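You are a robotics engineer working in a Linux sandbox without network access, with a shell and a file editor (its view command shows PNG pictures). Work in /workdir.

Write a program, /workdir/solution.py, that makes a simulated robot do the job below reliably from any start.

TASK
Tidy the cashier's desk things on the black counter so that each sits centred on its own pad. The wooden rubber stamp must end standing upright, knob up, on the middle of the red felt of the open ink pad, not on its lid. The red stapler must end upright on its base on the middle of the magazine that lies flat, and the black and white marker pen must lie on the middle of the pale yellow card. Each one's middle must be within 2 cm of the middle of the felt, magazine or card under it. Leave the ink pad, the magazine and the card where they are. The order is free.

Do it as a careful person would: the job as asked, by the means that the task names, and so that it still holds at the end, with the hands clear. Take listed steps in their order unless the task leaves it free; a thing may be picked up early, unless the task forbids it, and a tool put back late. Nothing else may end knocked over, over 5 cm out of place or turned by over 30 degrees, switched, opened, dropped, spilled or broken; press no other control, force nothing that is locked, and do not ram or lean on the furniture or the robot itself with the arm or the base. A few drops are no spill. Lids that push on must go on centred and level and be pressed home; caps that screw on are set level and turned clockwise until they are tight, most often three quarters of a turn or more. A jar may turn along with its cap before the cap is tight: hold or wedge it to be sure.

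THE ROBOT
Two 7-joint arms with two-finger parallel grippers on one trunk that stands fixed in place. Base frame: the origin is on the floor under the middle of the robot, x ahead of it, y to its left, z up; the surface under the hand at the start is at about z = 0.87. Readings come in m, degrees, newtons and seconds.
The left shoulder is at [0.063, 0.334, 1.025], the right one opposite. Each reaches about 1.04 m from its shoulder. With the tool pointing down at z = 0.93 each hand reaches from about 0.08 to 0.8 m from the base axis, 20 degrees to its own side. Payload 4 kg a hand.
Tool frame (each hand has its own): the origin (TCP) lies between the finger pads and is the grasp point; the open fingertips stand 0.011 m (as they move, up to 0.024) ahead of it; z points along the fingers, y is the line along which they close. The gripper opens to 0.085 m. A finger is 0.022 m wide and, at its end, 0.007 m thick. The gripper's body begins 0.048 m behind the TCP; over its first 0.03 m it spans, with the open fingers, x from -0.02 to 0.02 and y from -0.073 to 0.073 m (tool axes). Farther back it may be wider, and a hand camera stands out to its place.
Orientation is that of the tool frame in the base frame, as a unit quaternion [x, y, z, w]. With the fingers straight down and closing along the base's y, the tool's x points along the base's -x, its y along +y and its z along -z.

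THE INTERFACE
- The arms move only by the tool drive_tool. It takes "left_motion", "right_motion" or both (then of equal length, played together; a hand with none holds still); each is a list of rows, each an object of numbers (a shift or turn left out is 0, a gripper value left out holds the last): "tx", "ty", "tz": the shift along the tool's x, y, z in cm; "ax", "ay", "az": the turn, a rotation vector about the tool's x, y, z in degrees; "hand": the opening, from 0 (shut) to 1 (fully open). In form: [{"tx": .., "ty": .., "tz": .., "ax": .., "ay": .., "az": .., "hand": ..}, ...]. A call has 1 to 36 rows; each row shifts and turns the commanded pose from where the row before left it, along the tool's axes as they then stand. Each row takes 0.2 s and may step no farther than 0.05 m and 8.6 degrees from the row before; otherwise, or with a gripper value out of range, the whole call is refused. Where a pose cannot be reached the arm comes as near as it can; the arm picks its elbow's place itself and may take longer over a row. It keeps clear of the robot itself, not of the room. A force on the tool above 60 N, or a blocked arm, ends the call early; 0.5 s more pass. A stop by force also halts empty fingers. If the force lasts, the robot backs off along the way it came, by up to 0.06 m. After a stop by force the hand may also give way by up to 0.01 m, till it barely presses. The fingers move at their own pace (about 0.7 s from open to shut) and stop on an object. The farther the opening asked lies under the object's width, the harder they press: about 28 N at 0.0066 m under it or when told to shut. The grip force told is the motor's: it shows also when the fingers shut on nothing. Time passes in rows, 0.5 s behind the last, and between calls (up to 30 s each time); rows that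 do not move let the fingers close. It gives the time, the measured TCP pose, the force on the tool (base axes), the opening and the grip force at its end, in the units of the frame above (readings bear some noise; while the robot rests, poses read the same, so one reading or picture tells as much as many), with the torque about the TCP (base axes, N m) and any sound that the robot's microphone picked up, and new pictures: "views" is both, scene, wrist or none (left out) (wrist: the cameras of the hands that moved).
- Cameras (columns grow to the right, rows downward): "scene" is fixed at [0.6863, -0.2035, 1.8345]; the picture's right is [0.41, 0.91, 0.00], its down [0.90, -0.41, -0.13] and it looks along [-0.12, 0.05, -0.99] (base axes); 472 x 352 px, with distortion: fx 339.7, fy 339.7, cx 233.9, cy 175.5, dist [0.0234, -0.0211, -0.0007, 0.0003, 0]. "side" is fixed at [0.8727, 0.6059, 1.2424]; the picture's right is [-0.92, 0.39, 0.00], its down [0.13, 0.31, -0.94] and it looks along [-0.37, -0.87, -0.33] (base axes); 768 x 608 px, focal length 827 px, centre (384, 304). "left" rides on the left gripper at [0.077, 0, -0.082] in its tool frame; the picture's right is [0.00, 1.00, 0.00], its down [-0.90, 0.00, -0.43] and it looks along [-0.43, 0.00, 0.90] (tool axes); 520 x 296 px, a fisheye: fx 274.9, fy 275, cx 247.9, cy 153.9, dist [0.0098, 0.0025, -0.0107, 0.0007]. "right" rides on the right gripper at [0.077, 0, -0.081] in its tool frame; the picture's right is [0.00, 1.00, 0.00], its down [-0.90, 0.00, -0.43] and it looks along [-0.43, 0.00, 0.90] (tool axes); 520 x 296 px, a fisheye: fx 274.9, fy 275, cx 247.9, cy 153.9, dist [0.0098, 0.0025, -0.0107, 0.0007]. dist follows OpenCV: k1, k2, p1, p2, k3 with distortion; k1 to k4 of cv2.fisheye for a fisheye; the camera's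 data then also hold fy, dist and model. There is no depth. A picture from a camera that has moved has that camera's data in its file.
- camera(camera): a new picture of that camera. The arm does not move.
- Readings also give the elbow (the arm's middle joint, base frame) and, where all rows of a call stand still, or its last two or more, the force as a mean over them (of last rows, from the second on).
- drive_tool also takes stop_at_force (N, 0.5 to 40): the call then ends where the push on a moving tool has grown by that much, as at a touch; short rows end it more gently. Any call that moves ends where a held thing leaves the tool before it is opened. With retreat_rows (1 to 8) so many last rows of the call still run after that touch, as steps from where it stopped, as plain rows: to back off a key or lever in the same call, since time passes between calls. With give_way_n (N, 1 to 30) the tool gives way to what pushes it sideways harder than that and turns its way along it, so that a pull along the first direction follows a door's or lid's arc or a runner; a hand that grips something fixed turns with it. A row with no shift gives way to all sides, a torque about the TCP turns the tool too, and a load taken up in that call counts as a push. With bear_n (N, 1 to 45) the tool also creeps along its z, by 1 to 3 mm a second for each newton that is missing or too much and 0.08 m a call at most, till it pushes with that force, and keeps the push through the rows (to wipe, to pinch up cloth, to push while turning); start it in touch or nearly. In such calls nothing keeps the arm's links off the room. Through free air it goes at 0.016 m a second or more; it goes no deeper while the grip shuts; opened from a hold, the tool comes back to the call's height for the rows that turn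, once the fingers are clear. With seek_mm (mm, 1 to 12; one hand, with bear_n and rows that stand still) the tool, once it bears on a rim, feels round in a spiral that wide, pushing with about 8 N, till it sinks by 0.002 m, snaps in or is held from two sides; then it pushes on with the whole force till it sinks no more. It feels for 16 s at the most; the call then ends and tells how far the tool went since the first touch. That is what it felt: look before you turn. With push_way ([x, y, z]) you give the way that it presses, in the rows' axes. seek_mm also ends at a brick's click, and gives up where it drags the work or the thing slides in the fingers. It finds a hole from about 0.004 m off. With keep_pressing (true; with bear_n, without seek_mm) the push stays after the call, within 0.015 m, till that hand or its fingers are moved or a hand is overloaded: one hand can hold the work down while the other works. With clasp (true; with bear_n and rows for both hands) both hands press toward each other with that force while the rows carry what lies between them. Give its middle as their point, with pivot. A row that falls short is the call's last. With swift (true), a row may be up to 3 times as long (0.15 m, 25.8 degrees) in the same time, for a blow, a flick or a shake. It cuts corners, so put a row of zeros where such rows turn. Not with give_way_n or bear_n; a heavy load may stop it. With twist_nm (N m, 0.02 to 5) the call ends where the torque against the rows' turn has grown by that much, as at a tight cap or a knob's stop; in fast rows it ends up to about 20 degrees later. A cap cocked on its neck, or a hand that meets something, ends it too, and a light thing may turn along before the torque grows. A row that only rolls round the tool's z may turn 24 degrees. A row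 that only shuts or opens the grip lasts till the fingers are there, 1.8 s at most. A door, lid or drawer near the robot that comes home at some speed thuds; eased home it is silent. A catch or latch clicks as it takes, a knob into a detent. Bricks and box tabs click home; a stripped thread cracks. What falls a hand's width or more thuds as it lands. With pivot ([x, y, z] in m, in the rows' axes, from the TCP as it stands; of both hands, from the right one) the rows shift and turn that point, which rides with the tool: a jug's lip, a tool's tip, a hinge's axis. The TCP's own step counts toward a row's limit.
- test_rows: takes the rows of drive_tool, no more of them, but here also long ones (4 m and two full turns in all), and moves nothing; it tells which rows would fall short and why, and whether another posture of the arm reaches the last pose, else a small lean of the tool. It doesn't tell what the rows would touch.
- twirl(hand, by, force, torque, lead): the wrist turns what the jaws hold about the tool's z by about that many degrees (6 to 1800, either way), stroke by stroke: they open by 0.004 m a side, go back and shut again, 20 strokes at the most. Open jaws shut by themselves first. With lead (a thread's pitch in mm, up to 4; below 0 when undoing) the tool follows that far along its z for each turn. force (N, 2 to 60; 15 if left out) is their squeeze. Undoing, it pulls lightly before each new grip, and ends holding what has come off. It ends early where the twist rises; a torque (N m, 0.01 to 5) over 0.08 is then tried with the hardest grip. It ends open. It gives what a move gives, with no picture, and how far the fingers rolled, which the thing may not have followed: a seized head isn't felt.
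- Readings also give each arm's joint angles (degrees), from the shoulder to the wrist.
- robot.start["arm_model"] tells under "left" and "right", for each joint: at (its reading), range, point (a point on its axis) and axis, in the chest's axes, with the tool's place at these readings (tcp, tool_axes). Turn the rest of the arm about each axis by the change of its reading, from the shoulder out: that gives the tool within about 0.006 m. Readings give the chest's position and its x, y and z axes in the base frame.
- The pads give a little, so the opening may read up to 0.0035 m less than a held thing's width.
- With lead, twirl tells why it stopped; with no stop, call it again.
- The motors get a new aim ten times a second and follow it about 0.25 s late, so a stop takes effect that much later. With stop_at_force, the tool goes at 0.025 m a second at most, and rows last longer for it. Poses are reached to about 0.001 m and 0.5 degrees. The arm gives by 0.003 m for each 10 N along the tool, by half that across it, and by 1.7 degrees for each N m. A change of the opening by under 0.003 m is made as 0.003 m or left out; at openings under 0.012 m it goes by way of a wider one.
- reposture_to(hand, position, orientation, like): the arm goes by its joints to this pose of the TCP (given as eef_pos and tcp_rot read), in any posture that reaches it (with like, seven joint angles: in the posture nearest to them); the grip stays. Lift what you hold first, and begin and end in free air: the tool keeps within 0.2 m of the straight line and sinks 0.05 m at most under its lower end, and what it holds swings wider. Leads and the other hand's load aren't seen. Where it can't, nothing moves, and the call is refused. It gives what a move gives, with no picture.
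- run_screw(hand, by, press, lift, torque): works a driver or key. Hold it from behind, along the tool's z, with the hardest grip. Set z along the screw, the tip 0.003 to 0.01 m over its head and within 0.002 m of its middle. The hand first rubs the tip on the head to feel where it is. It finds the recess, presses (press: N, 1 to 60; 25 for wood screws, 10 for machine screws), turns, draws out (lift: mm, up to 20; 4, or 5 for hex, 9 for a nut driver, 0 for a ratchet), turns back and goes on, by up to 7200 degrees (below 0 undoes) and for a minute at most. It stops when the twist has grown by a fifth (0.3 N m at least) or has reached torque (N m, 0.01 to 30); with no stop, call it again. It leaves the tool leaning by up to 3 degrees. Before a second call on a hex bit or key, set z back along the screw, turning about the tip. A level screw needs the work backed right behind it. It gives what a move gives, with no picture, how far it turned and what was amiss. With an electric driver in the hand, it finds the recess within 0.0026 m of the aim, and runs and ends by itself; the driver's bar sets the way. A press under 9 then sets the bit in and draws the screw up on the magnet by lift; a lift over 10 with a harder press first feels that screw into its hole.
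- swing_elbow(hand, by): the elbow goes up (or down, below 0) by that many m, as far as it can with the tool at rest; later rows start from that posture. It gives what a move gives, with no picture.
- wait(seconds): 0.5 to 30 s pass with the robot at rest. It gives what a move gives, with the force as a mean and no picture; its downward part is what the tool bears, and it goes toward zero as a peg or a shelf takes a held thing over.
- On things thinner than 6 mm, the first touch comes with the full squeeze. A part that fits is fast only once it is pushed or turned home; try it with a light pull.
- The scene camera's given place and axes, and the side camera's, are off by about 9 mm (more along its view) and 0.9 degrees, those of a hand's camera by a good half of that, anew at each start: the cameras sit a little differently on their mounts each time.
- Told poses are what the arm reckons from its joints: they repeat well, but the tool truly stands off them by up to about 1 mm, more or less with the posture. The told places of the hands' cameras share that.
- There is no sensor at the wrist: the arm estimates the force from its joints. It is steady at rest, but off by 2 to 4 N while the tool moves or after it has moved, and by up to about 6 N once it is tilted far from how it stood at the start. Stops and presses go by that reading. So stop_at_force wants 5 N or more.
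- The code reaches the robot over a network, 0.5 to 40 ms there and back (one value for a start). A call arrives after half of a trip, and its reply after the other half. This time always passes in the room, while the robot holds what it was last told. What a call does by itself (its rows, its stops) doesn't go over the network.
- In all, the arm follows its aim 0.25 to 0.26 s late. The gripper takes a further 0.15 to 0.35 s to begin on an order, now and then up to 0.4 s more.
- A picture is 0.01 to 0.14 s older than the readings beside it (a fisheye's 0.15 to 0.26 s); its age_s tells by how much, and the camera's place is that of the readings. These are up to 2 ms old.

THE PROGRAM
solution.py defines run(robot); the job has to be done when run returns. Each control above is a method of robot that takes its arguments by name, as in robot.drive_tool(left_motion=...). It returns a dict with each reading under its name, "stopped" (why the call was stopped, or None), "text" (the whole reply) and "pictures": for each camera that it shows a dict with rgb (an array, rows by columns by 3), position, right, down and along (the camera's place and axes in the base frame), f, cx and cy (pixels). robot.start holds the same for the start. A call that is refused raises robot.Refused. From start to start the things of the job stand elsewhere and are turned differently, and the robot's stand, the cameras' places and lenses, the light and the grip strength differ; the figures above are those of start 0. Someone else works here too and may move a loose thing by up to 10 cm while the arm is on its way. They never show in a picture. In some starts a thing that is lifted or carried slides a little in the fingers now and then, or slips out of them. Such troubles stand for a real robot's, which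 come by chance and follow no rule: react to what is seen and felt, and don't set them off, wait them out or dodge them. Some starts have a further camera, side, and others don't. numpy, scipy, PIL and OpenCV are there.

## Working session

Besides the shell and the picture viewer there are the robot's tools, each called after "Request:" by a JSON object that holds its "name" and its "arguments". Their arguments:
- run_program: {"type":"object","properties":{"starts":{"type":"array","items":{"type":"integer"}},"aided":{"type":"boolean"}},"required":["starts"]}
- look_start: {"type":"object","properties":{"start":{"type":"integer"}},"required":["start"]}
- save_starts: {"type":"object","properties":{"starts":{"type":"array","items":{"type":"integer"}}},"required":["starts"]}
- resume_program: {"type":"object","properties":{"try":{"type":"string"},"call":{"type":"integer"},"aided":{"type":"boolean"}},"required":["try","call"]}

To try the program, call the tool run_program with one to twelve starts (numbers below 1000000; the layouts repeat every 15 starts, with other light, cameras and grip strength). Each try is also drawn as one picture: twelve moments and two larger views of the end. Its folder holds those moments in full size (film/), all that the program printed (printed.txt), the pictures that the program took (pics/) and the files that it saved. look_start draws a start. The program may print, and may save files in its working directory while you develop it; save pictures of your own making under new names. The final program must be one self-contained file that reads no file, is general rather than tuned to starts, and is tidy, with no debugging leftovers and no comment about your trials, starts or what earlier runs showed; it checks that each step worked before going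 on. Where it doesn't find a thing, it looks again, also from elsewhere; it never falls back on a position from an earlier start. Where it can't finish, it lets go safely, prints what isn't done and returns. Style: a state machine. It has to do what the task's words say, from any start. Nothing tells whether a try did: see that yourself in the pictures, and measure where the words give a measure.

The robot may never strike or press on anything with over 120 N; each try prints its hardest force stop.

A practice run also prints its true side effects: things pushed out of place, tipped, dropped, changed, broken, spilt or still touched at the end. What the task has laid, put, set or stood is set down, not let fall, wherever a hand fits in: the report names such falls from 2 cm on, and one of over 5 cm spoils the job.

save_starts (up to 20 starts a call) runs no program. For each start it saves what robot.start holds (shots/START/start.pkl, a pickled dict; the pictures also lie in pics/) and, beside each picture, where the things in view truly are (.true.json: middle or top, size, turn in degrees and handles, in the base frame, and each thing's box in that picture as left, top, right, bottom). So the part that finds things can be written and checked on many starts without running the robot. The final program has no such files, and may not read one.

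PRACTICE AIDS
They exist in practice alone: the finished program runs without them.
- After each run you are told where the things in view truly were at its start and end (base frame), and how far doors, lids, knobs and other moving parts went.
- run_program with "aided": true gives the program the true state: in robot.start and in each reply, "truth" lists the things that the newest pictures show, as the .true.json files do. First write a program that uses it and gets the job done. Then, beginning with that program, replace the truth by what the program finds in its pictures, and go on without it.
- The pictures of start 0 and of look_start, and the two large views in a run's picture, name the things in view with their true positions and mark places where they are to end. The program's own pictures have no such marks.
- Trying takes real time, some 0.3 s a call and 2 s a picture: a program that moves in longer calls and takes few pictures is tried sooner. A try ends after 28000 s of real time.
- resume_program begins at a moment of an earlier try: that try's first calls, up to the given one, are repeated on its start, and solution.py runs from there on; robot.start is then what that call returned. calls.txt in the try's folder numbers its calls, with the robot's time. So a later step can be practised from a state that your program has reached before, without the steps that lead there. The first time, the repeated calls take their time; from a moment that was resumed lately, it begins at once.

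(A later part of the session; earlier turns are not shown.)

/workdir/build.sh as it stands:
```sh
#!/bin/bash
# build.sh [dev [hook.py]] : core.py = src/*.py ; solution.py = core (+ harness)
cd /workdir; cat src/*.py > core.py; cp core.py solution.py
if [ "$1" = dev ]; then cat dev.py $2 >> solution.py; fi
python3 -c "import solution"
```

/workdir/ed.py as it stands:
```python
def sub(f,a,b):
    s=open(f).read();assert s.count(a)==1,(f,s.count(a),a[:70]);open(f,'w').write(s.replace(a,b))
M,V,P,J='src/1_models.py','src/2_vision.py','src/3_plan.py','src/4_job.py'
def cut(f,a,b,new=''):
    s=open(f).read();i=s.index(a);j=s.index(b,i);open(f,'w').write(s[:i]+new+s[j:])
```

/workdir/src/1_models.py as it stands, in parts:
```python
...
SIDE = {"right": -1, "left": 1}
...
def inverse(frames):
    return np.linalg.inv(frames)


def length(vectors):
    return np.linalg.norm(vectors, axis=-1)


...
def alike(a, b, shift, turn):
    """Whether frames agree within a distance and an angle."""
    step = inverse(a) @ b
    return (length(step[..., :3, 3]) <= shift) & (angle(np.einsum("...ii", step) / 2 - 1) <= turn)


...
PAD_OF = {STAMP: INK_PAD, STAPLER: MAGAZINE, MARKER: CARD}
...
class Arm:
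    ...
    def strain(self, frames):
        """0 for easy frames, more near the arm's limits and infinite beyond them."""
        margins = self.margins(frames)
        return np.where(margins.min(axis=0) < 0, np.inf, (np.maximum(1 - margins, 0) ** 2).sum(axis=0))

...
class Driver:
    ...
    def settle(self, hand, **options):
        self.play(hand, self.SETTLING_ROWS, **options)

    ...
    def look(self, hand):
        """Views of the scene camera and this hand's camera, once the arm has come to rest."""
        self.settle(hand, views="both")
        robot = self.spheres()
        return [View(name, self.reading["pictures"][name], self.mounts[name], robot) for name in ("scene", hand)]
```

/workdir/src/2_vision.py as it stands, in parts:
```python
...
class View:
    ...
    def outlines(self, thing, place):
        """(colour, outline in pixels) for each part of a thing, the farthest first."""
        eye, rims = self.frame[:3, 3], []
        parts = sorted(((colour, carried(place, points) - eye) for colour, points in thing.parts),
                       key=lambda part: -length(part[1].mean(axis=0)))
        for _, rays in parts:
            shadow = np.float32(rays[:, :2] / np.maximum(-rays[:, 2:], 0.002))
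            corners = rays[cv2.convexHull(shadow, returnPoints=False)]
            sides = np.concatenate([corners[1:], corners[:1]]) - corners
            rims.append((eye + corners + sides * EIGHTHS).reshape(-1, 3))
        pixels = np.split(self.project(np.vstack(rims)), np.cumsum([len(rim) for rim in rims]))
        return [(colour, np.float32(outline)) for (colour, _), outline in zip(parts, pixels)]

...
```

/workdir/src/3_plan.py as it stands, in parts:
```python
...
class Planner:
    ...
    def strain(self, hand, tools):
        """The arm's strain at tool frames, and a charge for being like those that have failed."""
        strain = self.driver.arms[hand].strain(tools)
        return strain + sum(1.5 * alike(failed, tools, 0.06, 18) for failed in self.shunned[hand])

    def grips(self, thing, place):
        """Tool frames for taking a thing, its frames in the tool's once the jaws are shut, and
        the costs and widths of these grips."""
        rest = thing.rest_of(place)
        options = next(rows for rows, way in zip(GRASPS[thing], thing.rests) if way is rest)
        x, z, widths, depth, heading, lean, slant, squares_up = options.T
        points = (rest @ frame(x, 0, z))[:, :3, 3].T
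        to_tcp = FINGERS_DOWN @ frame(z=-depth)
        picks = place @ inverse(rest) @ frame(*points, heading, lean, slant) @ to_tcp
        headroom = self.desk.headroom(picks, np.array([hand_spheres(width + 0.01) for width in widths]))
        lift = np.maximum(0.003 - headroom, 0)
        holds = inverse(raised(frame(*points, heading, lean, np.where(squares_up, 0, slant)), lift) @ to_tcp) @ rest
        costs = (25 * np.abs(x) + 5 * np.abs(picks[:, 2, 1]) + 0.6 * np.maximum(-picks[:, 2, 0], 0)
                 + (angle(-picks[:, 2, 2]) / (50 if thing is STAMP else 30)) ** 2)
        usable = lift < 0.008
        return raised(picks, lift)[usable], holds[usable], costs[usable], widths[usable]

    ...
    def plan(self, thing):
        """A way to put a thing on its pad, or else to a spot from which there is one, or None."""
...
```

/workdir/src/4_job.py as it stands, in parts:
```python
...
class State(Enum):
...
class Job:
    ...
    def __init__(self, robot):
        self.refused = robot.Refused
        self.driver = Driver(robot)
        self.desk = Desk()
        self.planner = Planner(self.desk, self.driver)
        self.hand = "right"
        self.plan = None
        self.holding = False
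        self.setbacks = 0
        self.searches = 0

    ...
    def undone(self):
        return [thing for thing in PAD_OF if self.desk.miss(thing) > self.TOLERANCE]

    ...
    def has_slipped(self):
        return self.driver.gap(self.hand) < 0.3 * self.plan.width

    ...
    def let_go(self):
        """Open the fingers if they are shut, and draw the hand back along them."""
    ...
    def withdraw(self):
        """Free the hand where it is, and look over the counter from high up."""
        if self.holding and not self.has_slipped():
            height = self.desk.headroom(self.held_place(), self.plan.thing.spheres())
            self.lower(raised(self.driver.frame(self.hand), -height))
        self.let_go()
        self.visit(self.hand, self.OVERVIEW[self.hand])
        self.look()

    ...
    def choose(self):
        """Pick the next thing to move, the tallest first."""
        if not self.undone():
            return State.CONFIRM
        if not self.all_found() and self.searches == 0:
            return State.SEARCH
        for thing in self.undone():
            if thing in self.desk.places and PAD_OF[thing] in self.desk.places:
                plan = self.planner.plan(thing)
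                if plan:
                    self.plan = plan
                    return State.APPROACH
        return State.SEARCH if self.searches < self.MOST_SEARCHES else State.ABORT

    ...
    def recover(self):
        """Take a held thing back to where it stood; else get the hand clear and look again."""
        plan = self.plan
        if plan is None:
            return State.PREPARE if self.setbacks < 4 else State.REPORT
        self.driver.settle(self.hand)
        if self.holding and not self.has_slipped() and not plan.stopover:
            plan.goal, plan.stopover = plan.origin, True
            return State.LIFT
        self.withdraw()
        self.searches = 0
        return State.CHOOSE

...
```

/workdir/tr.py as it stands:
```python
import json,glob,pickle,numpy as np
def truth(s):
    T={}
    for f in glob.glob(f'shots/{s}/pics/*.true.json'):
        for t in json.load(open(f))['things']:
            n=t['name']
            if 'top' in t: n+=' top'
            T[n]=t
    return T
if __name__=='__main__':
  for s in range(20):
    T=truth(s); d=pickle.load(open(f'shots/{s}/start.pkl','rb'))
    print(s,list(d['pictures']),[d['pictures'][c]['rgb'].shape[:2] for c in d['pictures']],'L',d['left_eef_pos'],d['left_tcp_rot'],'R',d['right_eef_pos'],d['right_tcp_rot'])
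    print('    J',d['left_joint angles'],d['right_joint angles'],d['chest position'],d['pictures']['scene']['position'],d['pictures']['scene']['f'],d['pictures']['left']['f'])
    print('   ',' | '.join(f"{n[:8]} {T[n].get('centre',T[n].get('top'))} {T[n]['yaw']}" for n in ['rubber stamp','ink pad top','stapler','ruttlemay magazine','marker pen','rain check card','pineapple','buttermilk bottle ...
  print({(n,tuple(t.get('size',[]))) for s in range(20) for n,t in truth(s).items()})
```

```bash
cd /workdir && cat ev.py && cat dbg.py && cat dev.py && cat hook_topple.py && ./build.sh && (time python3 ev.py track '013*' '012*' 2>&1 | tail -40)
```

```text
"""ev.py MODE RUNGLOB...: track = sequential replay; cold = no prior for loose things"""
import os;os.environ['OMP_NUM_THREADS']=os.environ['OPENBLAS_NUM_THREADS']='1'
from rp import *
import glob,multiprocessing as mp
cv2.setNumThreads(1)
def err(t,p,T):
    c=np.array(T.get('centre',T.get('top')));m=90 if t is MAGAZINE else 180 if t in(CARD,STAMP) else 360
    mid=carried(p,np.array([[0,0,{STAMP:.039,STAPLER:.016}.get(t,0)]]))[0]
    return length(mid[:2]-c[:2])*1000,abs((yaw_of(p)-T['yaw']+m/2)%m-m/2)
def one(a):
    mode,run=a;r=Rep(run);out=[];last=None;seen=[]
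    r.k.places=r.places(6)
    for i in range(6 if mode=='track' else 0,r.n):
        l=r.L['looks'][i];key=np.r_[l['reading']['left_eef_pos'],l['reading']['right_eef_pos'],l['reading'][l['hand']+'_tcp_rot'],len([x for x in r.L['looks'][:i+1] if x['held']])]
        if any(abs(key-k).max()<.01 for k in seen):continue
        seen.append(key)
        vs=r.views(i)
        if last and not r.held and last in r.places(i):r.k.places[last]=r.places(i)[last]
        last=next(iter(r.held),None)
        if mode=='cold':
            r.k.places={t:p for t,p in r.places(max(i,6)).items() if t in PADS}
            if i==0:r.k.find_goods(vs,r.places(6))
        t0=time.time();r.k.update(vs,r.held);dt=time.time()-t0
        for t,n in NAMES.items():
            if t in r.held or n not in r.truth:continue
            if t in r.k.places:
                p=r.k.places[t];F=Finder(t,vs,{**r.k.others(t),**r.held}).judge(p);q,sh=F.quality,F.shown;out.append((run,i,t.name,*err(t,p,r.truth[n]),q,sh,0 if t not in (STAMP,STAPLER) else abs(tilt_of(p)-r.truth[n].get('tilt',0)),dt))
            else:out.append((run,i,t.name,np.nan,np.nan,0,0,0,dt))
    return out
if __name__=='__main__':
    runs=sorted(os.path.basename(x) for g in sys.argv[2:] for x in glob.glob('runs/'+g))
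    O=sum(mp.Pool().map(one,[(sys.argv[1],r) for r in runs],1),[])
    for t in NAMES:
        A=np.array([o[3:] for o in O if o[2]==t.name],float);ok=A[:,0]<15;v=ok&(A[:,3]>.3)
        print(f'{t.name:9}n {len(A)} lost {np.isnan(A[:,0]).sum()} wrong {(A[:,0]>=15).sum()} e',np.percentile(A[ok,0],[50,95,100]).round(1),'yaw',np.percentile(A[ok,1],[50,95,100]).round(),'q',np.percentile(A[v,2],[0,2,10,50]).round(2))
    print('cpu',np.percentile([o[-1] for o in O],[50,100]))
    bad=[o for o in O if (o[3]>7 or o[4]>25 or o[7]>5 or (np.isnan(o[3]) and sys.argv[1]=='track'))]
    for o in bad[:30]:print(o[0],o[1],o[2],np.round(o[3:8],2))
from rp import *
def crop(v,p,t,keys):
    o=np.vstack([o for _,o in v.outlines(t,p)]);c=o.mean(0).astype(int);h=int(max(np.ptp(o,axis=0).max()*.7,20))
    out=[]
    for im in [v.rgb,overlay(v,{t:p})]+[np.dstack([np.uint8(255*v.maps[k])]*3) for k in keys]:
        im=cv2.copyMakeBorder(im,600,600,600,600,0)
        out.append(cv2.resize(im[600+c[1]-h:600+c[1]+h,600+c[0]-h:600+c[0]+h],(190,190),interpolation=cv2.INTER_NEAREST))
    return out
if __name__=='__main__':
    t=BY[sys.argv[1]];ims=[]
    for a in sys.argv[2:]:
        if '_' in a:r=Rep(a);continue
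        i=int(a);vs=r.views(i);r.k.places=r.places(i);T=r.truth[NAMES[t]];c=T.get('centre',T.get('top'));p=r.k.resting(t,*c[:2],T['yaw'])
        F=Finder(t,vs,{**r.k.others(t),**r.held});f=r.k.fit(F,p,UPRIGHT);print(i,[np.round(e.judge(p),2) for e in F.evidence],round(f.quality,2),(f.place-p)[:2,3])
        for v in vs:
            try:ims+=crop(v,p,t,(t.colours*2)[:2])
            except Exception:ims+=[np.zeros((190,190,3),'u1')]*4
    mont(ims,8,'tmp/a.png')


# ==== development harness ====
import pickle as _pk, time as _tm, traceback as _tb
_N={STAMP:'rubber stamp',STAPLER:'stapler',MARKER:'marker pen',CARD:'rain check card',MAGAZINE:'ruttlemay magazine',INK_PAD:'ink pad top'}
def _truth(r):
    return {t['name']+(' top' if 'top' in t else ''):t for t in r.get('truth',[])}
def run(robot):
    log=open('trace.txt','w');looks=[]
    def P(*a):print(*a,file=log,flush=True)
    job=Job(robot);d=job.driver
    def f(a,n=3):return ' '.join(f'{x:.{n}f}' for x in a)
    def wrap(n):
        o=getattr(job,n)
        def g():
            t=_tm.process_time();P(f"== {n.upper()} t={d.reading['t']}")
            try:r=o()
            except Exception as e:P('   !!',repr(e));raise
            p=job.plan
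            if n in('choose','approach') and p and r in(State.APPROACH,State.GRIP):
                a=d.arms[p.hand];P(f'   plan {p.thing.name} {p.hand} pick {f(a.pose(p.pick))} gap {p.gap:.3f} set {f(a.pose(p.goal@inverse(p.hold)))} cost {p.cost:.2f} stop {p.stopover} cpu {_tm.process_time()-t:.1f}')
            return r
        setattr(job,n,g)
    for s in State:
        if s is not State.END:wrap(s.name.lower())
    play=d.play
    def play2(hand,rows,**k):
        r=play(hand,rows,**k);R=d.reading
        if rows and 'views' not in k:
            p=d.pose(hand);T=_truth(R);t=T.get(_N[job.plan.thing]) if job.plan else None
            P(f"   {hand[0]} {len(rows)} -> {f(p[:3],4)} {f(p[3:],0)} gap {d.gap(hand):.4f} F {f(R[hand+'_force'],1)} J {f(R[hand+'_joint angles'],0)}",(f"| {t['centre']} y{t['yaw']} t{t['tilt']} foot {t['foot_top_z'][0]}" if t else ''),(r or '')[:150])
        return r
    d.play=play2
    look=d.look
    def look2(hand,*a,**k):
        v=look(hand,*a,**k);R=dict(d.reading);R['pictures']={c:p for c,p in R['pictures'].items() if c!='side'}
        looks.append(dict(hand=hand,reading=R,held=(job.plan.thing.name,job.plan.hold) if job.holding else None,places={t.name:p for t,p in job.desk.places.items()}))
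        return v
    d.look=look2
    upd=job.desk.update
    def upd2(views,held=None):
        res=upd(views,held);k=job.desk;T=_truth(d.reading);o=[]
        for t,n in _N.items():
            if t in k.places:
                p=k.places[t];F=Finder(t,views,{**k.others(t),**(held or {})}).judge(p);q,sh=F.quality,F.shown;s=f'{t.name[:5]} '
                if n in T:
                    e=(carried(p,np.array([[0,0,{STAMP:.039,STAPLER:.016}.get(t,0)]]))[0,:2]-T[n].get('centre',T[n].get('top'))[:2])*1000;m=90 if t is MAGAZINE else 180 if t in(CARD,STAMP) else 360
                    s+=f"e{e[0]:.0f},{e[1]:.0f},{(yaw_of(p)-T[n]['yaw']+m/2)%m-m/2:.0f}"
                else:s+=f'{p[0,3]*1000:.0f},{p[1,3]*1000:.0f},{yaw_of(p):.0f}'
                o.append(s+f" q{q*100:.0f} s{sh*100:.0f}"+(f' TIP{tilt_of(p):.0f}' if tilt_of(p)>5 else '')+(f" true{T[n]['tilt']}" if t in(STAMP,STAPLER) and n in T and T[n]['tilt']>3 else ''))
            elif t not in (held or {}):o.append(t.name[:5]+' LOST')
        P(f'   look{len(looks)-1}',' | '.join(o));return res
    job.desk.update=upd2
    if '_hook' in globals():_hook(job,P)
    try:job.run()
    finally:
        st={k:v for k,v in robot.start.items() if k!='pictures'}
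        _pk.dump(dict(start=st,looks=looks,mounts=d.mounts,rails=(job.desk.past_near_rail,job.desk.before_far_rail)),open('log.pkl','wb'))


def _hook(job,P):
    """Practice only: lays the stamp (or stapler) over part way along its first carry."""
    rng=np.random.default_rng();target=_TARGET;carry=job.carry;done=[]
    def carry2():
        p=job.plan;d=job.driver;h=job.hand
        if p.thing is not target or done:return carry()
        done.append(1);k=job.desk;a=d.arms[h]
        spheres=np.vstack([hand_spheres(.06),moved_spheres(p.hold,p.thing.spheres())])
        for n in range(3000):
            xy=p.origin[:2,3]+(p.goal[:2,3]-p.origin[:2,3])*rng.uniform()+rng.uniform(-.05,.05,2)
            tip=frame(roll=rng.choice([-1,1])*rng.uniform(45,60)) if target is STAPLER or rng.uniform()<.65 else frame(pitch=rng.choice([-1,1])*70)
            g=frame(*xy,.9,rng.uniform(0,360))@tip;g=raised(g,.006-k.headroom(g,p.thing.spheres()));t=g@inverse(p.hold)
            if not np.isfinite(a.strain(t@APPROACH)).all() or k.room(t@APPROACH,spheres).min()<.01 or k.headroom(t,hand_spheres(.06))<.004 or t[2,2]>-.45:continue
            path=job.planner.route(h,d.pose(h),a.pose(t),spheres,(.06,.1))
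            if path:break
        else:return carry()
        d.move(h,path,.1);d.set_gap(h,.06);d.move(h,[job.shift_to(raised(t@frame(z=-.06),.04))]);d.set_gap(h,0)
        raise Setback('practice: toppled')
    job.carry=carry2
stamp    n 436 lost 1 wrong 0 e [1.6 3.5 6.6] yaw [ 1.  3. 16.] q [0.81 0.88 0.9  0.95]
stapler  n 447 lost 0 wrong 1 e [1.1 2.5 6.1] yaw [  0.   1. 179.] q [0.82 0.94 0.95 0.98]
marker   n 449 lost 15 wrong 5 e [1.6 4.7 8. ] yaw [1. 3. 8.] q [0.75 0.8  0.85 0.95]
card     n 490 lost 2 wrong 0 e [0.8 2.1 2.5] yaw [0. 1. 1.] q [0.71 0.92 0.97 1.  ]
magazine n 490 lost 0 wrong 0 e [1.6 2.9 3.6] yaw [0. 0. 1.] q [0.9  0.97 0.98 0.99]
ink pad  n 490 lost 1 wrong 0 e [ 1.7  3.1 10.2] yaw [0. 1. 1.] q [0.67 0.92 0.96 1.  ]
cpu [0.237 2.175]
012_start101 11 marker [7.99 0.16 0.85 0.77 0.  ]
012_start101 19 marker [299.04 158.85   0.82   0.13   0.  ]
012_start101 20 marker [299.04 158.85   0.84   0.06   0.  ]
012_start101 21 marker [299.04 158.85   0.61   0.13   0.  ]
012_start101 22 marker [299.04 158.85   0.66   0.13   0.  ]
012_start101 23 marker [299.04 158.85   0.82   0.13   0.  ]
012_start102 13 stapler [ 27.85 146.96   0.67   0.4    0.  ]
012_start103 12 marker [nan nan  0.  0.  0.]
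012_start103 13 marker [nan nan  0.  0.  0.]
012_start104 16 stapler [  6.13 178.76   0.96   0.94   0.  ]
012_start108 11 stamp [nan nan  0.  0.  0.]
013_start122 14 ink pad [10.17  0.48  0.89  1.    0.  ]
013_start122 15 ink pad [7.17 0.14 0.96 1.   0.  ]
013_start122 20 stapler [  2.89 178.05   0.94   0.68   0.  ]
013_start123 22 stapler [  4.67 175.2    0.97   1.     0.  ]
013_start124 6 marker [nan nan  0.  0.  0.]
013_start124 6 card [nan nan  0.  0.  0.]
013_start124 7 marker [nan nan  0.  0.  0.]
013_start124 7 card [nan nan  0.  0.  0.]
013_start124 8 marker [nan nan  0.  0.  0.]
013_start124 9 marker [nan nan  0.  0.  0.]
013_start124 10 marker [nan nan  0.  0.  0.]
013_start124 11 marker [nan nan  0.  0.  0.]
013_start124 12 marker [nan nan  0.  0.  0.]
013_start124 13 marker [nan nan  0.  0.  0.]
013_start124 19 ink pad [nan nan  0.  0.  0.]
013_start125 25 marker [nan nan  0.  0.  0.]
013_start126 10 stapler [  1.29 177.06   0.99   1.     0.  ]
013_start126 24 marker [nan nan  0.  0.  0.]
013_start126 25 marker [nan nan  0.  0.  0.]
real	1m54.170s
user	3m41.766s
sys	0m0.804s
```

```bash
cd /workdir && cat rp.py && python3 - <<'E'
from ed import *
sub(V,"key=lambda part: -length(part[1].mean(axis=0)))","key=lambda part: (part[0] == \"black\", -length(part[1].mean(axis=0))))")
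E
./build.sh && (time python3 ev.py track '013*' '012*' 2>&1 | tail -40)
```

```text
from t1 import *
np.set_printoptions(precision=3,suppress=True,linewidth=150)
BY={t.name:t for t in NAMES}
class Rep:
    def __init__(s,run):
        s.L=pickle.load(open(f'runs/{run}/log.pkl','rb'));r=R();r.start=s.L['start'];s.d=Driver(r);s.k=Desk();s.d.mounts.update(s.L['mounts']);s.k.past_near_rail,s.k.before_far_rail=s.L['rails'];s.p=Planner(s.k,s.d);s.n=len(s.L['looks'])
    def views(s,i):
        l=s.L['looks'][i];s.d.reading=l['reading'];vs=[View(c,l['reading']['pictures'][c],s.d.mounts[c],s.d.spheres()) for c in('scene',l['hand'])]
        s.held={BY[l['held'][0]]:s.d.frame(l['hand'])@l['held'][1]} if l['held'] else {}
        s.hand=l['hand'];s.truth={t['name']+(' top' if 'top' in t else ''):t for t in l['reading'].get('truth',[])}
        return vs
    def places(s,i): return {BY[n]:p for n,p in s.L['looks'][min(i,s.n-1)]['places'].items()}
    def step(s,i):
        vs=s.views(i);s.k.places=s.places(i);s.k.update(vs,s.held);return vs
    def show(s,v):
        im=overlay(v,{**s.k.places,**s.held});k=s.k
        for m in((k.from_goods>0)&(k.from_goods<.005),abs(k.inside_rails)<.002):
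            if m.any():
                for u in v.project(GRID.points(.87)[m]):cv2.circle(im,u.astype(int).tolist(),0,(255,0,0))
        return im
if __name__=='__main__':
    ims=[]
    for a in sys.argv[1:]:
        if '_' in a:r=Rep(a);continue
        i=int(a.rstrip('sh'));vs=r.step(i)
        ims+=[lab(r.show(v),i) for v in (vs[:1] if a[-1]=='s' else vs[1:] if a[-1]=='h' else vs)]
    mont(ims,min(len(ims),3 if len(ims)!=4 else 2),'tmp/a.png')
stamp    n 436 lost 1 wrong 0 e [1.6 3.5 6.6] yaw [ 1.  3. 16.] q [0.81 0.88 0.9  0.95]
stapler  n 447 lost 0 wrong 1 e [1.1 2.5 6.1] yaw [  0.   1. 179.] q [0.82 0.94 0.95 0.98]
marker   n 449 lost 4 wrong 0 e [1.8 5.4 9.6] yaw [1. 2. 5.] q [0.73 0.79 0.83 0.96]
card     n 490 lost 2 wrong 0 e [0.8 2.1 2.5] yaw [0. 1. 1.] q [0.71 0.93 0.97 1.  ]
magazine n 490 lost 0 wrong 0 e [1.6 2.9 3.6] yaw [0. 0. 1.] q [0.9  0.97 0.98 0.99]
ink pad  n 490 lost 1 wrong 0 e [ 1.7  3.1 10.2] yaw [0. 1. 1.] q [0.67 0.92 0.96 1.  ]
cpu [0.241 2.122]
012_start101 11 marker [9.59 1.92 0.87 0.76 0.  ]
012_start101 12 marker [9.59 1.92 0.73 0.61 0.  ]
012_start101 13 marker [9.59 1.92 0.8  0.76 0.  ]
012_start102 10 marker [8.46 2.38 0.89 0.75 0.  ]
012_start102 11 marker [8.46 2.38 0.92 0.75 0.  ]
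012_start102 13 stapler [ 27.85 146.96   0.67   0.4    0.  ]
012_start104 16 stapler [  6.13 178.76   0.96   0.94   0.  ]
012_start108 11 stamp [nan nan  0.  0.  0.]
012_start110 14 marker [nan nan  0.  0.  0.]
013_start122 14 ink pad [10.17  0.48  0.89  1.    0.  ]
013_start122 15 ink pad [7.17 0.14 0.96 1.   0.  ]
013_start122 20 stapler [  2.89 178.05   0.94   0.68   0.  ]
013_start123 22 stapler [  4.67 175.2    0.97   1.     0.  ]
013_start124 6 marker [nan nan  0.  0.  0.]
013_start124 6 card [nan nan  0.  0.  0.]
013_start124 7 marker [nan nan  0.  0.  0.]
013_start124 7 card [nan nan  0.  0.  0.]
013_start124 19 ink pad [nan nan  0.  0.  0.]
013_start125 25 marker [nan nan  0.  0.  0.]
013_start126 10 stapler [  1.29 177.06   0.99   1.     0.  ]
real	1m54.509s
user	3m42.962s
sys	0m0.467s
```

```bash
cd /workdir && diff tmp/src_012/2_vision.py src/2_vision.py; diff <(grep -A5 '^MARKER' tmp/src_012/1_models.py) <(grep -A5 '^MARKER' src/1_models.py); echo ----; diff <(sed -n '/- pictures/,/- planning/p' runs/013_start120/solution.py) src/2_vision.py
```

```text
122c122
<         """(colour, outline in pixels) for each part of a thing."""
---
>         """(colour, outline in pixels) for each part of a thing, the farthest first."""
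124,125c124,126
<         for _, points in thing.parts:
<             rays = carried(place, points) - eye
---
>         parts = sorted(((colour, carried(place, points) - eye) for colour, points in thing.parts),
>                        key=lambda part: (part[0] == "black", -length(part[1].mean(axis=0))))
>         for _, rays in parts:
131c132
<         return [(colour, np.float32(outline)) for (colour, _), outline in zip(thing.parts, pixels)]
---
>         return [(colour, np.float32(outline)) for (colour, _), outline in zip(parts, pixels)]
201c202
<                  "black": 0.4 * off_ink_pad + 2 * on_paper}
---
>                  "printed": 1 - covered(PADS, 0.003), "black": 0.4 * off_ink_pad + 2 * on_paper}
235a237
>         least_area = 0.35 * np.count_nonzero(labels[seen]) + 1      # a sliver of a part counts less
240c242
<             quality -= max((wanted - image[window][core]).sum() / (core.sum() + 1), 0)
---
>             quality -= max((wanted - image[window][core]).sum() / max(core.sum(), least_area), 0)
299c301
<             for colour, part in self.thing.parts:
---
>             for colour, part in sorted(self.thing.parts, key=lambda part: part[1][:, 2].max()):
306c308
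<                 score += cv2.filter2D(gains, -1, (labels == number) / (labels == number).sum()) / len(maps)
---
>                 score += cv2.filter2D(gains, -1, (labels == number) / np.count_nonzero(labels))
329a332
>         self.last_places = {}
433c436,437
<                 if fit.shown > 0.5 and fit.quality > (0.88 if among_goods else 0.72):
---
>                 strayed = not alike(fit.place, self.last_places.get(thing, fit.place), 0.25, 180)
>                 if fit.shown > 0.5 and fit.quality > (0.88 if among_goods or strayed else 0.72):
471a476
>         self.last_places.update({**self.places, **held})
487c492
<         points, radii = carried(frames, spheres[:, :3]), spheres[:, 3]
---
>         points, radii = carried(frames, spheres[..., :3]), spheres[..., 3]
498,499c503,504
<         points = carried(frames, spheres[:, :3])
<         return (points[..., 2] - spheres[:, 3] - self.surface(points)).min(axis=-1)
---
>         points = carried(frames, spheres[..., :3])
>         return (points[..., 2] - spheres[..., 3] - self.surface(points)).min(axis=-1)
----
122c122
<         """(colour, outline in pixels) for each part of a thing."""
---
>         """(colour, outline in pixels) for each part of a thing, the farthest first."""
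124,125c124,126
<         for _, points in thing.parts:
<             rays = carried(place, points) - eye
---
>         parts = sorted(((colour, carried(place, points) - eye) for colour, points in thing.parts),
>                        key=lambda part: (part[0] == "black", -length(part[1].mean(axis=0))))
>         for _, rays in parts:
131c132
<         return [(colour, np.float32(outline)) for (colour, _), outline in zip(thing.parts, pixels)]
---
>         return [(colour, np.float32(outline)) for (colour, _), outline in zip(parts, pixels)]
300c301
<             for colour, part in self.thing.parts:
---
>             for colour, part in sorted(self.thing.parts, key=lambda part: part[1][:, 2].max()):
513d513
< # ---------------------------------------------------------------------------------- planning
```

```bash
cd /workdir && head -20 t1.py && cp core.py tmp/core_now.py && sed '/^# ==== development harness/,$d' runs/013_start120/solution.py > core.py && (time python3 ev.py track '013*' '012*' 2>&1 | tail -40); cp tmp/core_now.py core.py
```

```text
import sys,time,pickle
from core import *
from mont import *
from tr import truth
NAMES={STAMP:'rubber stamp',STAPLER:'stapler',MARKER:'marker pen',CARD:'rain check card',MAGAZINE:'ruttlemay magazine',INK_PAD:'ink pad top'}
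class R: pass
def overlay(v,places,k=1):
    im=v.rgb.copy();im[v.seen==0]=(im[v.seen==0]*.7+(0,0,70)).astype('uint8')
    im=cv2.resize(im,None,fx=k,fy=k)
    for t,p in places.items():
        for c,o in v.outlines(t,p):cv2.polylines(im,[np.round(((o+.5)*k-.5)*16).astype('i4')],True,(0,255,255) if c else (255,0,255),1,cv2.LINE_AA,4)
    return im
if __name__=='__main__':
  ims=[]
  for s in range(int(sys.argv[1]),int(sys.argv[2])):
    r=R();r.start=load(s);d=Driver(r);T=truth(s);t0=time.time()
    vs=[View(c,r.start['pictures'][c],np.eye(4),d.spheres()) for c in('scene',)]
    k=Desk();k.find_rails(vs);k.update(vs);o=[]
    for t,n in NAMES.items():
        if t in k.places and n in T:
stamp    n 436 lost 2 wrong 0 e [1.5 3.3 5.8] yaw [ 1.  8. 11.] q [0.67 0.87 0.91 0.96]
stapler  n 447 lost 0 wrong 1 e [1.1 2.7 6.1] yaw [  0.   1. 179.] q [0.82 0.94 0.95 0.98]
marker   n 449 lost 3 wrong 0 e [1.6 5.4 9.6] yaw [0. 2. 5.] q [0.73 0.78 0.83 0.96]
card     n 490 lost 2 wrong 0 e [0.8 2.1 2.5] yaw [0. 1. 1.] q [0.71 0.93 0.97 1.  ]
magazine n 490 lost 0 wrong 0 e [1.6 2.9 3.5] yaw [0. 0. 1.] q [0.9  0.97 0.98 0.99]
ink pad  n 490 lost 1 wrong 0 e [ 1.8  3.1 10.2] yaw [0. 1. 1.] q [0.67 0.93 0.97 1.  ]
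cpu [0.202 3.443]
012_start101 11 marker [9.59 1.92 0.87 0.76 0.  ]
012_start101 12 marker [9.59 1.92 0.73 0.61 0.  ]
012_start101 13 marker [9.59 1.92 0.8  0.76 0.  ]
012_start102 10 marker [8.46 2.38 0.89 0.75 0.  ]
012_start102 11 marker [8.46 2.38 0.92 0.75 0.  ]
012_start102 13 stapler [ 27.85 146.96   0.67   0.4    0.  ]
012_start104 16 stapler [  6.13 178.76   0.96   0.94   0.  ]
012_start108 11 stamp [nan nan  0.  0.  0.]
013_start122 14 ink pad [10.17  0.48  0.89  1.    0.  ]
013_start122 15 ink pad [7.17 0.14 0.96 1.   0.  ]
013_start122 20 stapler [  2.89 178.17   0.95   0.67   0.  ]
013_start123 22 stapler [  4.67 175.2    0.97   1.     0.  ]
013_start124 6 marker [nan nan  0.  0.  0.]
013_start124 6 card [nan nan  0.  0.  0.]
013_start124 7 marker [nan nan  0.  0.  0.]
013_start124 7 card [nan nan  0.  0.  0.]
013_start124 13 stamp [nan nan  0.  0.  0.]
013_start124 19 ink pad [nan nan  0.  0.  0.]
013_start125 25 marker [nan nan  0.  0.  0.]
013_start126 10 stapler [  1.29 177.06   0.99   1.     0.  ]
real	1m49.632s
user	3m29.252s
sys	0m0.823s
```

```bash
cd /workdir && ./build.sh && grep -n "look[4-9] \|look1[89] \|look20 " runs/013_start124/trace.txt | cut -c1-260; python3 rp.py 013_start124 6s 6h 7h 19s 19h 012_start102 13h
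```

```text
18:   look5 stamp e1,2,-0 q100 s75 | stapl e1,1,0 q100 s100 | marke LOST | card LOST | magaz e1,1,-0 q99 s100 | ink p e1,1,0 q100 s100
22:   look6 stamp e1,2,-0 q100 s75 | stapl e1,1,0 q100 s100 | marke LOST | card LOST | magaz e1,1,-0 q99 s100 | ink p e1,1,0 q100 s100
24:   look7 stamp e1,2,-0 q100 s74 | stapl e1,1,0 q100 s100 | marke LOST | card LOST | magaz e1,1,-0 q100 s89 | ink p e1,1,0 q100 s100
26:   look8 stamp e1,2,-0 q99 s74 | stapl e1,1,0 q100 s100 | marke e-1,4,-0 q88 s73 | card e0,1,-0 q99 s100 | magaz e1,1,-0 q100 s92 | ink p e1,1,0 q100 s100
31:   look9 stamp e1,2,-0 q100 s61 | stapl e1,1,0 q100 s100 | marke e-1,4,-0 q80 s8 | card e0,1,-0 q100 s12 | magaz e1,1,-0 q99 s89 | ink p e1,1,0 q100 s100
71:   look18 stamp e11,-38,0 q67 s75 TIPPED | stapl e1,2,1 q88 s100 | marke e-0,5,-1 q80 s73 | card e0,1,-0 q96 s100 | magaz e-2,3,-0 q90 s42 | ink p e1,1,0 q100 s100
75:   look19 stapl e1,2,1 q93 s100 | marke e-0,5,-1 q81 s73 | card e0,1,-0 q97 s100 | magaz e-2,3,-0 q98 s46 | ink p LOST
78:   look20 stapl e1,2,1 q95 s100 | marke e-1,-0,-2 q88 s74 | card e0,1,-0 q100 s100 | magaz e-2,3,-0 q100 s48 | ink p e-1,2,0 q99 s100
```

View /workdir/tmp/a.png

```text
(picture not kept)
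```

```bash
cd /workdir && grep -n "shunned" src/*.py; grep -n "look1[3-5] " runs/012_start102/trace.txt | cut -c1-200; grep -v "^   [lr] " runs/014_start130/trace.txt | cut -c1-210 | sed -n 20,75p
```

```text
src/3_plan.py:60:        self.shunned = {hand: [] for hand in SIDE}
src/3_plan.py:65:        return strain + sum(1.5 * alike(failed, tools, 0.06, 18) for failed in self.shunned[hand])
55:   look13 stamp e4,1,1 q90 s71 | stapl e-28,-4,-147 q67 s40 | marke e-2,-0,0 q100 s74 | card e0,-1,0 q100 s43 | magaz e1,2,-0 q100 s100 | ink p e2,0,0 q100 s59
59:   look14 stamp e3,1,-3 q93 s91 | stapl e-1,-0,-0 q100 s84 | marke e-2,-0,0 q100 s74 | card e0,-1,0 q100 s24 | magaz e1,2,-0 q100 s100 | ink p e2,0,0 q100 s60
64:   look15 stamp e3,1,-3 q91 s70 | stapl e-1,-0,-0 q100 s100 | marke e-2,-0,0 q100 s74 | card e0,-1,0 q94 s22 | magaz e1,2,-0 q100 s100 | ink p e2,0,0 q100 s60
== RELEASE t=94.3
   look11 stamp e3,-1,3 q90 s44 | stapl e-1,0,-0 q100 s100 | marke e-1,-1,-0 q91 s82 | card e-0,-0,1 q100 s100 | magaz e2,2,0 q100 s100 | ink p e3,-1,-0 q98 s45
== CHOOSE t=98.9
   plan stapler left pick 0.372 -0.148 0.926 -90.115 -8.000 -0.000 gap 0.052 set 0.710 0.132 0.933 0.136 -8.000 -0.000 cost 2.92 stop False cpu 0.2
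== APPROACH t=98.9
   look12 stamp e3,-1,3 q91 s46 | stapl e1,0,-0 q99 s100 | marke e-1,-1,-0 q86 s75 | card e1,2,-0 q100 s100 | magaz e2,2,0 q100 s100 | ink p e3,-1,-0 q100 s50
   plan stapler left pick 0.374 -0.148 0.926 -90.207 -8.000 -0.000 gap 0.062 set 0.710 0.132 0.933 0.136 -8.000 -0.000 cost 1.92 stop False cpu 0.5
== GRIP t=109.3
   look13 stamp e3,-1,3 q92 s46 | stapl e1,0,-0 q100 s100 | marke e-1,-1,-0 q85 s75 | card e1,2,-0 q99 s100 | magaz e2,2,0 q100 s100 | ink p e3,-1,-0 q100 s50
   look14 stamp e3,-1,3 q92 s46 | stapl e1,0,-0 q100 s100 | marke e-1,-1,-0 q87 s75 | card e1,2,-0 q99 s99 | magaz e2,2,0 q100 s100 | ink p e3,-1,-0 q100 s50
== LIFT t=121.5
   look15 stamp e3,-1,3 q91 s46 | marke e-1,-1,-0 q84 s75 | card e1,2,-0 q99 s100 | magaz e2,2,0 q100 s100 | ink p e3,-1,-0 q100 s50
== RECOVER t=141.5
   !! Setback('there is no clear way for the left hand')
== RECOVER t=145.4
   !! Setback('there is no clear way for the left hand')
== RECOVER t=146.8
   !! Setback('there is no clear way for the left hand')
== RECOVER t=148.1
   !! Setback('there is no clear way for the left hand')
== RECOVER t=149.4
   !! Setback('there is no clear way for the left hand')
== RECOVER t=150.7
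   !! Setback('there is no clear way for the left hand')
== RECOVER t=152.0
   !! Setback('there is no clear way for the left hand')
== RECOVER t=153.3
   !! Setback('there is no clear way for the left hand')
== RECOVER t=154.7
   !! Setback('there is no clear way for the left hand')
== RECOVER t=156.0
   !! Setback('there is no clear way for the left hand')
== RECOVER t=157.3
   !! Setback('there is no clear way for the left hand')
== RECOVER t=158.6
   !! Setback('there is no clear way for the left hand')
== RECOVER t=159.9
   !! Setback('there is no clear way for the left hand')
== RECOVER t=161.2
   !! Setback('there is no clear way for the left hand')
== ABORT t=162.6
   !! Setback('there is no clear way for the left hand')
== REPORT t=162.6
```

```bash
cd /workdir && cat runs/012_start*/printed.txt | sort | uniq -c | sort -rn | head -40; cat cov.py; cat brief.py
```

```text
      7 done: the stapler is 1 mm from the middle of the magazine
      4 done: the stamp is 3 mm from the middle of the ink pad
      4 done: the stamp is 1 mm from the middle of the ink pad
      4 done: the marker is 3 mm from the middle of the card
      2 done: the stapler is 4 mm from the middle of the magazine
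      2 done: the stamp is 0 mm from the middle of the ink pad
      2 done: the marker is 5 mm from the middle of the card
      2 done: the marker is 1 mm from the middle of the card
      2 done: the marker is 0 mm from the middle of the card
      1 done: the stapler is 6 mm from the middle of the magazine
      1 done: the stapler is 2 mm from the middle of the magazine
      1 done: the stapler is 0 mm from the middle of the magazine
      1 done: the stamp is 4 mm from the middle of the ink pad
      1 done: the stamp is 2 mm from the middle of the ink pad
      1 done: the marker is 4 mm from the middle of the card
      1 done: the marker is 2 mm from the middle of the card
      1 LIFT: the stapler has slipped out of the fingers
      1 LIFT: stopped in row 5 (right hand): the held thing left the tool; the commanded pose is now the measured one
      1 GRIP: the stapler is no longer where it was
      1 GRIP: the marker is no longer where it was
      1 GRIP: stopped in row 11 (left hand): the force on the tool changed by as much as was asked; the commanded pose now lies on the row's line, as far along as the tool got
      1 CARRY: stopped in row 8 (right hand): the held thing left the tool; the commanded pose is now the measured one
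      1 CARRY: stopped in row 6 (right hand): the held thing left the tool; the commanded pose is now the measured one
"""cov.py MODE N : planner coverage.  MODE = moved | dropped | toppled | endtoppled | side"""
import os;os.environ['OMP_NUM_THREADS']=os.environ['OPENBLAS_NUM_THREADS']='1'
from rp import *
import multiprocessing as mp,collections
cv2.setNumThreads(1)
RUNS=[f'012_start{s}' for s in range(100,112)]+['008_start7','010_start8','009_start9']
class Fake:
    def __init__(s,d):s.arms=d.arms;s.p={h:a.parked.copy() for h,a in d.arms.items()}
    def pose(s,h):return s.p[h].copy()
    def frame(s,h):return tool_frame(s.p[h])
def setup(run):
    r=Rep(run);vs=r.views(0)+r.views(3);T=r.truth;k=r.k
    for t,n in NAMES.items():
        c=T[n].get('centre',T[n].get('top'));k.places[t]=frame(*c[:2],.87,0 if t is MAGAZINE else T[n]['yaw'])
    k.find_goods(vs,k.places);return r
def free(k,t,p):
    return k.room(p,t.spheres(),(t,))>.001 and GRID.read(k.from_goods,carried(p,t.spheres()[:,:3])).min()>.03
def do(k,d,t,log=None):
    P=Planner(k,d);tag=''
    for leg in range(4):
        pl=P.plan(t)
        if pl is None:return tag+'NOPLAN'
        a=d.arms[pl.hand];d.p[OTHER[pl.hand]]=d.arms[OTHER[pl.hand]].parked.copy()
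        if log is not None:log.append(pl)
        h=a.pose(pl.pick@HOVER);rise=max(1.01-min(h[2],d.p[pl.hand][2]),0)
        if not P.route(pl.hand,d.pose(pl.hand),h,hand_spheres(.06),(rise,0,rise+.06)):return tag+'NOWAYIN'
        d.p[pl.hand]=a.pose(raised(pl.pick,CARRY_HEIGHT));del k.places[pl.thing]
        above=raised(pl.goal@inverse(pl.hold),CARRY_HEIGHT);sp=np.vstack([hand_spheres(pl.width),moved_spheres(pl.hold,pl.thing.spheres())])
        path=P.carrying_route(pl,d.pose(pl.hand))
        if not path:return tag+'NOCARRY'
        fr=tool_frame(steps_along([d.p[pl.hand],*path],.015,8))
        if k.headroom(fr@pl.hold,pl.thing.spheres()).max()>.0495:tag+='HIGH '
        d.p[pl.hand]=a.pose(pl.goal@inverse(pl.hold)@HOVER)
        rest=pl.thing.rest_of(pl.goal);lv=pl.goal@inverse(rest);k.places[pl.thing]=k.resting(pl.thing,*lv[:2,3],yaw_of(lv))@rest
        if not pl.stopover and pl.thing is t:return tag+'ok'
        tag+='stop ' if pl.thing is t else 'other '
    return tag+'LOOP'
def one(a):
    mode,N,run=a;r=setup(run);k=r.k;base=dict(k.places);rng=np.random.default_rng(int(run.split('t')[-1]));out=[]
    things={'toppled':[STAMP],'endtoppled':[STAMP],'side':[STAPLER]}.get(mode,list(PAD_OF))
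    for t in things:
        for n in range(N):
            k.places=dict(base)
            for u in PAD_OF:
                if u is t:break
                k.places[u]=base[PAD_OF[u]]@frame(z=PAD_OF[u].top)
            while True:
                ang=rng.uniform(0,7);v=np.array([np.cos(ang),np.sin(ang)]);o=base[t][:2,3];g=base[PAD_OF[t]][:2,3]
                if mode=='moved':xy=o+v*rng.uniform(.04,.1);yaw=90+rng.uniform(-30,30)
                else:xy=o+(g-o)*rng.uniform()+v*rng.uniform(0,.04 if t is STAPLER else .08);yaw=rng.uniform(0,360)
                rest={'toppled':t.rests[1%len(t.rests)],'endtoppled':t.rests[-1],'side':t.rests[(1+n%2)%len(t.rests)]}.get(mode,UPRIGHT)
                p=k.resting(t,*xy,yaw)@rest
                if free(k,t,p):break
            k.places[t]=p;state={u.name:q for u,q in k.places.items()};t0=time.process_time();res=do(k,Fake(r.d),t)
            out.append((run,t.name,res,np.r_[xy,yaw],time.process_time()-t0,state))
    return out
if __name__=='__main__':
    O=sum(mp.Pool().map(one,[(sys.argv[1],int(sys.argv[2]),r) for r in RUNS],1),[])
    pickle.dump(O,open(f'tmp/cov_{sys.argv[1]}.pkl','wb'))
    for t in PAD_OF:
        c=collections.Counter(o[2] for o in O if o[1]==t.name)
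        if c:print(t.name,dict(c))
    print('cpu max',max(o[4] for o in O))
    for i,o in [(i,o) for i,o in enumerate(O) if not o[2].endswith('ok') or 'HIGH' in o[2]][:25]:print(i,*o[:4])
import sys,re,glob
key=sys.argv[1]
for g in sys.argv[2:]:
  for f in sorted(glob.glob(f'runs/{g}/trace.txt')):
    print('##',f);on=False;st=''
    for l in open(f):
        if '!!' in l:on=True;print('  ',l.strip()[:90]);continue
        if l.startswith('=='):st=l.split()[1];on|=st=='RECOVER';continue
        if not on:continue
        if 'plan ' in l:
            if key not in l:on=False
            elif st=='CHOOSE':print('  ',re.sub(r'(\d\d)\.\d+',r'\1',l.strip())[:130])
        elif 'look' in l and st in('RECOVER','APPROACH','RELEASE','SEARCH'):print('    ',st,l.split()[0],[x.strip() for x in l.split(None,1)[1].split('|') if key in x or 'LOST' in x])
        elif st in('SET_DOWN','RELEASE','LIFT') and '->' in l:print('    ',st,l[l.index('gap'):l.index(' J')],l.split('|')[-1].strip()[:55])
```

```bash
cd /workdir && python3 - <<'E'
from ed import *
sub(P,"        self.shunned = {hand: [] for hand in SIDE}\n","""        self.tried = {hand: [] for hand in SIDE}

    def remember(self, plan):
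        self.tried[plan.hand] += [plan.pick, plan.goal @ inverse(plan.hold)]
""")
cut(P,'        """The arm\'s strain at tool frames, and a charge','    def grips','''        """The arm's strain at tool frames, and a charge for those that were tried more than once."""
        tries = sum(alike(tried, tools, 0.06, 18) for tried in self.tried[hand])
        return self.driver.arms[hand].strain(tools) + 1.5 * np.maximum(tries - 1, 0)

''')
sub(J,"        self.setbacks = 0\n","        self.attempts = dict.fromkeys(PAD_OF, 0)\n        self.setbacks = 0\n")
sub(J,'''        """Pick the next thing to move, the tallest first."""''','''        """Pick the next thing to move: the tallest first, unless it keeps failing."""''')
sub(J,'''        for thing in self.undone():
            if thing in self.desk.places and PAD''','''        for thing in sorted(self.undone(), key=lambda thing: self.attempts[thing] // 4):
            if thing in self.desk.places and PAD''')
sub(J,'''                    self.plan = plan
                    return State.APPROACH''','''                    self.plan = plan
                    self.attempts[thing] += 1
                    return State.APPROACH''')
sub(J,'''        self.let_go()
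        self.look()
        self.searches = 0''','''        self.planner.remember(self.plan)
        self.let_go()
        self.look()
        self.searches = 0''')
sub(J,'''        self.driver.settle(self.hand)
        if self.holding and not self.has_slipped() and''','''        self.planner.remember(plan)
        self.driver.settle(self.hand)
        if self.holding and not self.has_slipped() and''')
sub(V,'''"""(colour, outline in pixels) for each part of a thing, the farthest first."""''','''"""(colour, outline in pixels) for each part of a thing, in the order for painting them."""''')
E
./build.sh && for m in "moved 4" "dropped 4" "side 6" "toppled 6"; do python3 cov.py $m; done; (echo; echo "_TARGET=STAPLER"; cat hook_topple.py) > tmp/h.py; ./build.sh dev tmp/h.py
```

```text
stamp {'ok': 60}
stapler {'ok': 60}
marker {'ok': 60}
cpu max 0.47743751199999984
stamp {'ok': 60}
stapler {'ok': 60}
marker {'ok': 60}
cpu max 0.45362308099999993
stapler {'HIGH stop ok': 84, 'stop HIGH stop ok': 6}
cpu max 6.681376424999996
0 012_start100 stapler HIGH stop ok [ 0.596  0.004 15.463]
1 012_start100 stapler HIGH stop ok [  0.613   0.025 327.722]
2 012_start100 stapler HIGH stop ok [  0.445  -0.152 102.506]
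3 012_start100 stapler HIGH stop ok [  0.573  -0.019 192.689]
4 012_start100 stapler HIGH stop ok [  0.576   0.    177.898]
5 012_start100 stapler stop HIGH stop ok [  0.734   0.134 115.893]
6 012_start101 stapler HIGH stop ok [  0.642  -0.183 212.86 ]
7 012_start101 stapler HIGH stop ok [  0.699   0.122 131.09 ]
8 012_start101 stapler HIGH stop ok [  0.516  -0.364 206.508]
9 012_start101 stapler HIGH stop ok [  0.587  -0.185 124.93 ]
10 012_start101 stapler HIGH stop ok [  0.721   0.028 169.412]
11 012_start101 stapler HIGH stop ok [  0.709   0.054 204.317]
12 012_start102 stapler HIGH stop ok [  0.628  -0.232 203.354]
13 012_start102 stapler HIGH stop ok [  0.59   -0.302 217.405]
14 012_start102 stapler HIGH stop ok [ 0.568 -0.348 58.965]
15 012_start102 stapler HIGH stop ok [  0.603  -0.227 328.778]
16 012_start102 stapler HIGH stop ok [  0.697   0.044 152.876]
17 012_start102 stapler stop HIGH stop ok [  0.735   0.017 225.643]
18 012_start103 stapler HIGH stop ok [  0.651  -0.076 309.664]
19 012_start103 stapler HIGH stop ok [  0.654  -0.118 238.166]
20 012_start103 stapler HIGH stop ok [  0.679  -0.042 266.394]
21 012_start103 stapler stop HIGH stop ok [ 0.714  0.12  40.251]
22 012_start103 stapler HIGH stop ok [  0.631  -0.092 233.582]
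23 012_start103 stapler HIGH stop ok [  0.643  -0.1   133.584]
24 012_start104 stapler HIGH stop ok [ 0.651 -0.007 45.148]
stamp {'ok': 32, 'stop ok': 42, 'HIGH ok': 12, 'HIGH stop ok': 3, 'stop HIGH ok': 1}
cpu max 8.950043869000005
6 012_start101 stamp HIGH ok [  0.825  -0.192 212.86 ]
14 012_start102 stamp HIGH stop ok [  0.8    -0.318 357.972]
18 012_start103 stamp HIGH stop ok [  0.719  -0.152 238.166]
21 012_start103 stamp HIGH ok [ 0.705 -0.191 25.747]
23 012_start103 stamp HIGH stop ok [ 0.693 -0.165 87.008]
30 012_start105 stamp HIGH ok [  0.788  -0.334 185.158]
32 012_start105 stamp HIGH ok [  0.81   -0.428 219.938]
34 012_start105 stamp HIGH ok [  0.82   -0.352 277.611]
35 012_start105 stamp HIGH ok [  0.821  -0.278 343.4  ]
42 012_start107 stamp HIGH ok [  0.748  -0.262 264.522]
60 012_start110 stamp HIGH ok [  0.826  -0.299 180.801]
65 012_start110 stamp HIGH ok [  0.844  -0.371 239.924]
69 012_start111 stamp HIGH ok [  0.71   -0.275 283.482]
83 010_start8 stamp stop HIGH ok [  0.718  -0.306 348.253]
85 009_start9 stamp HIGH ok [  0.814  -0.304 282.46 ]
89 009_start9 stamp HIGH ok [  0.803  -0.322 213.309]
```

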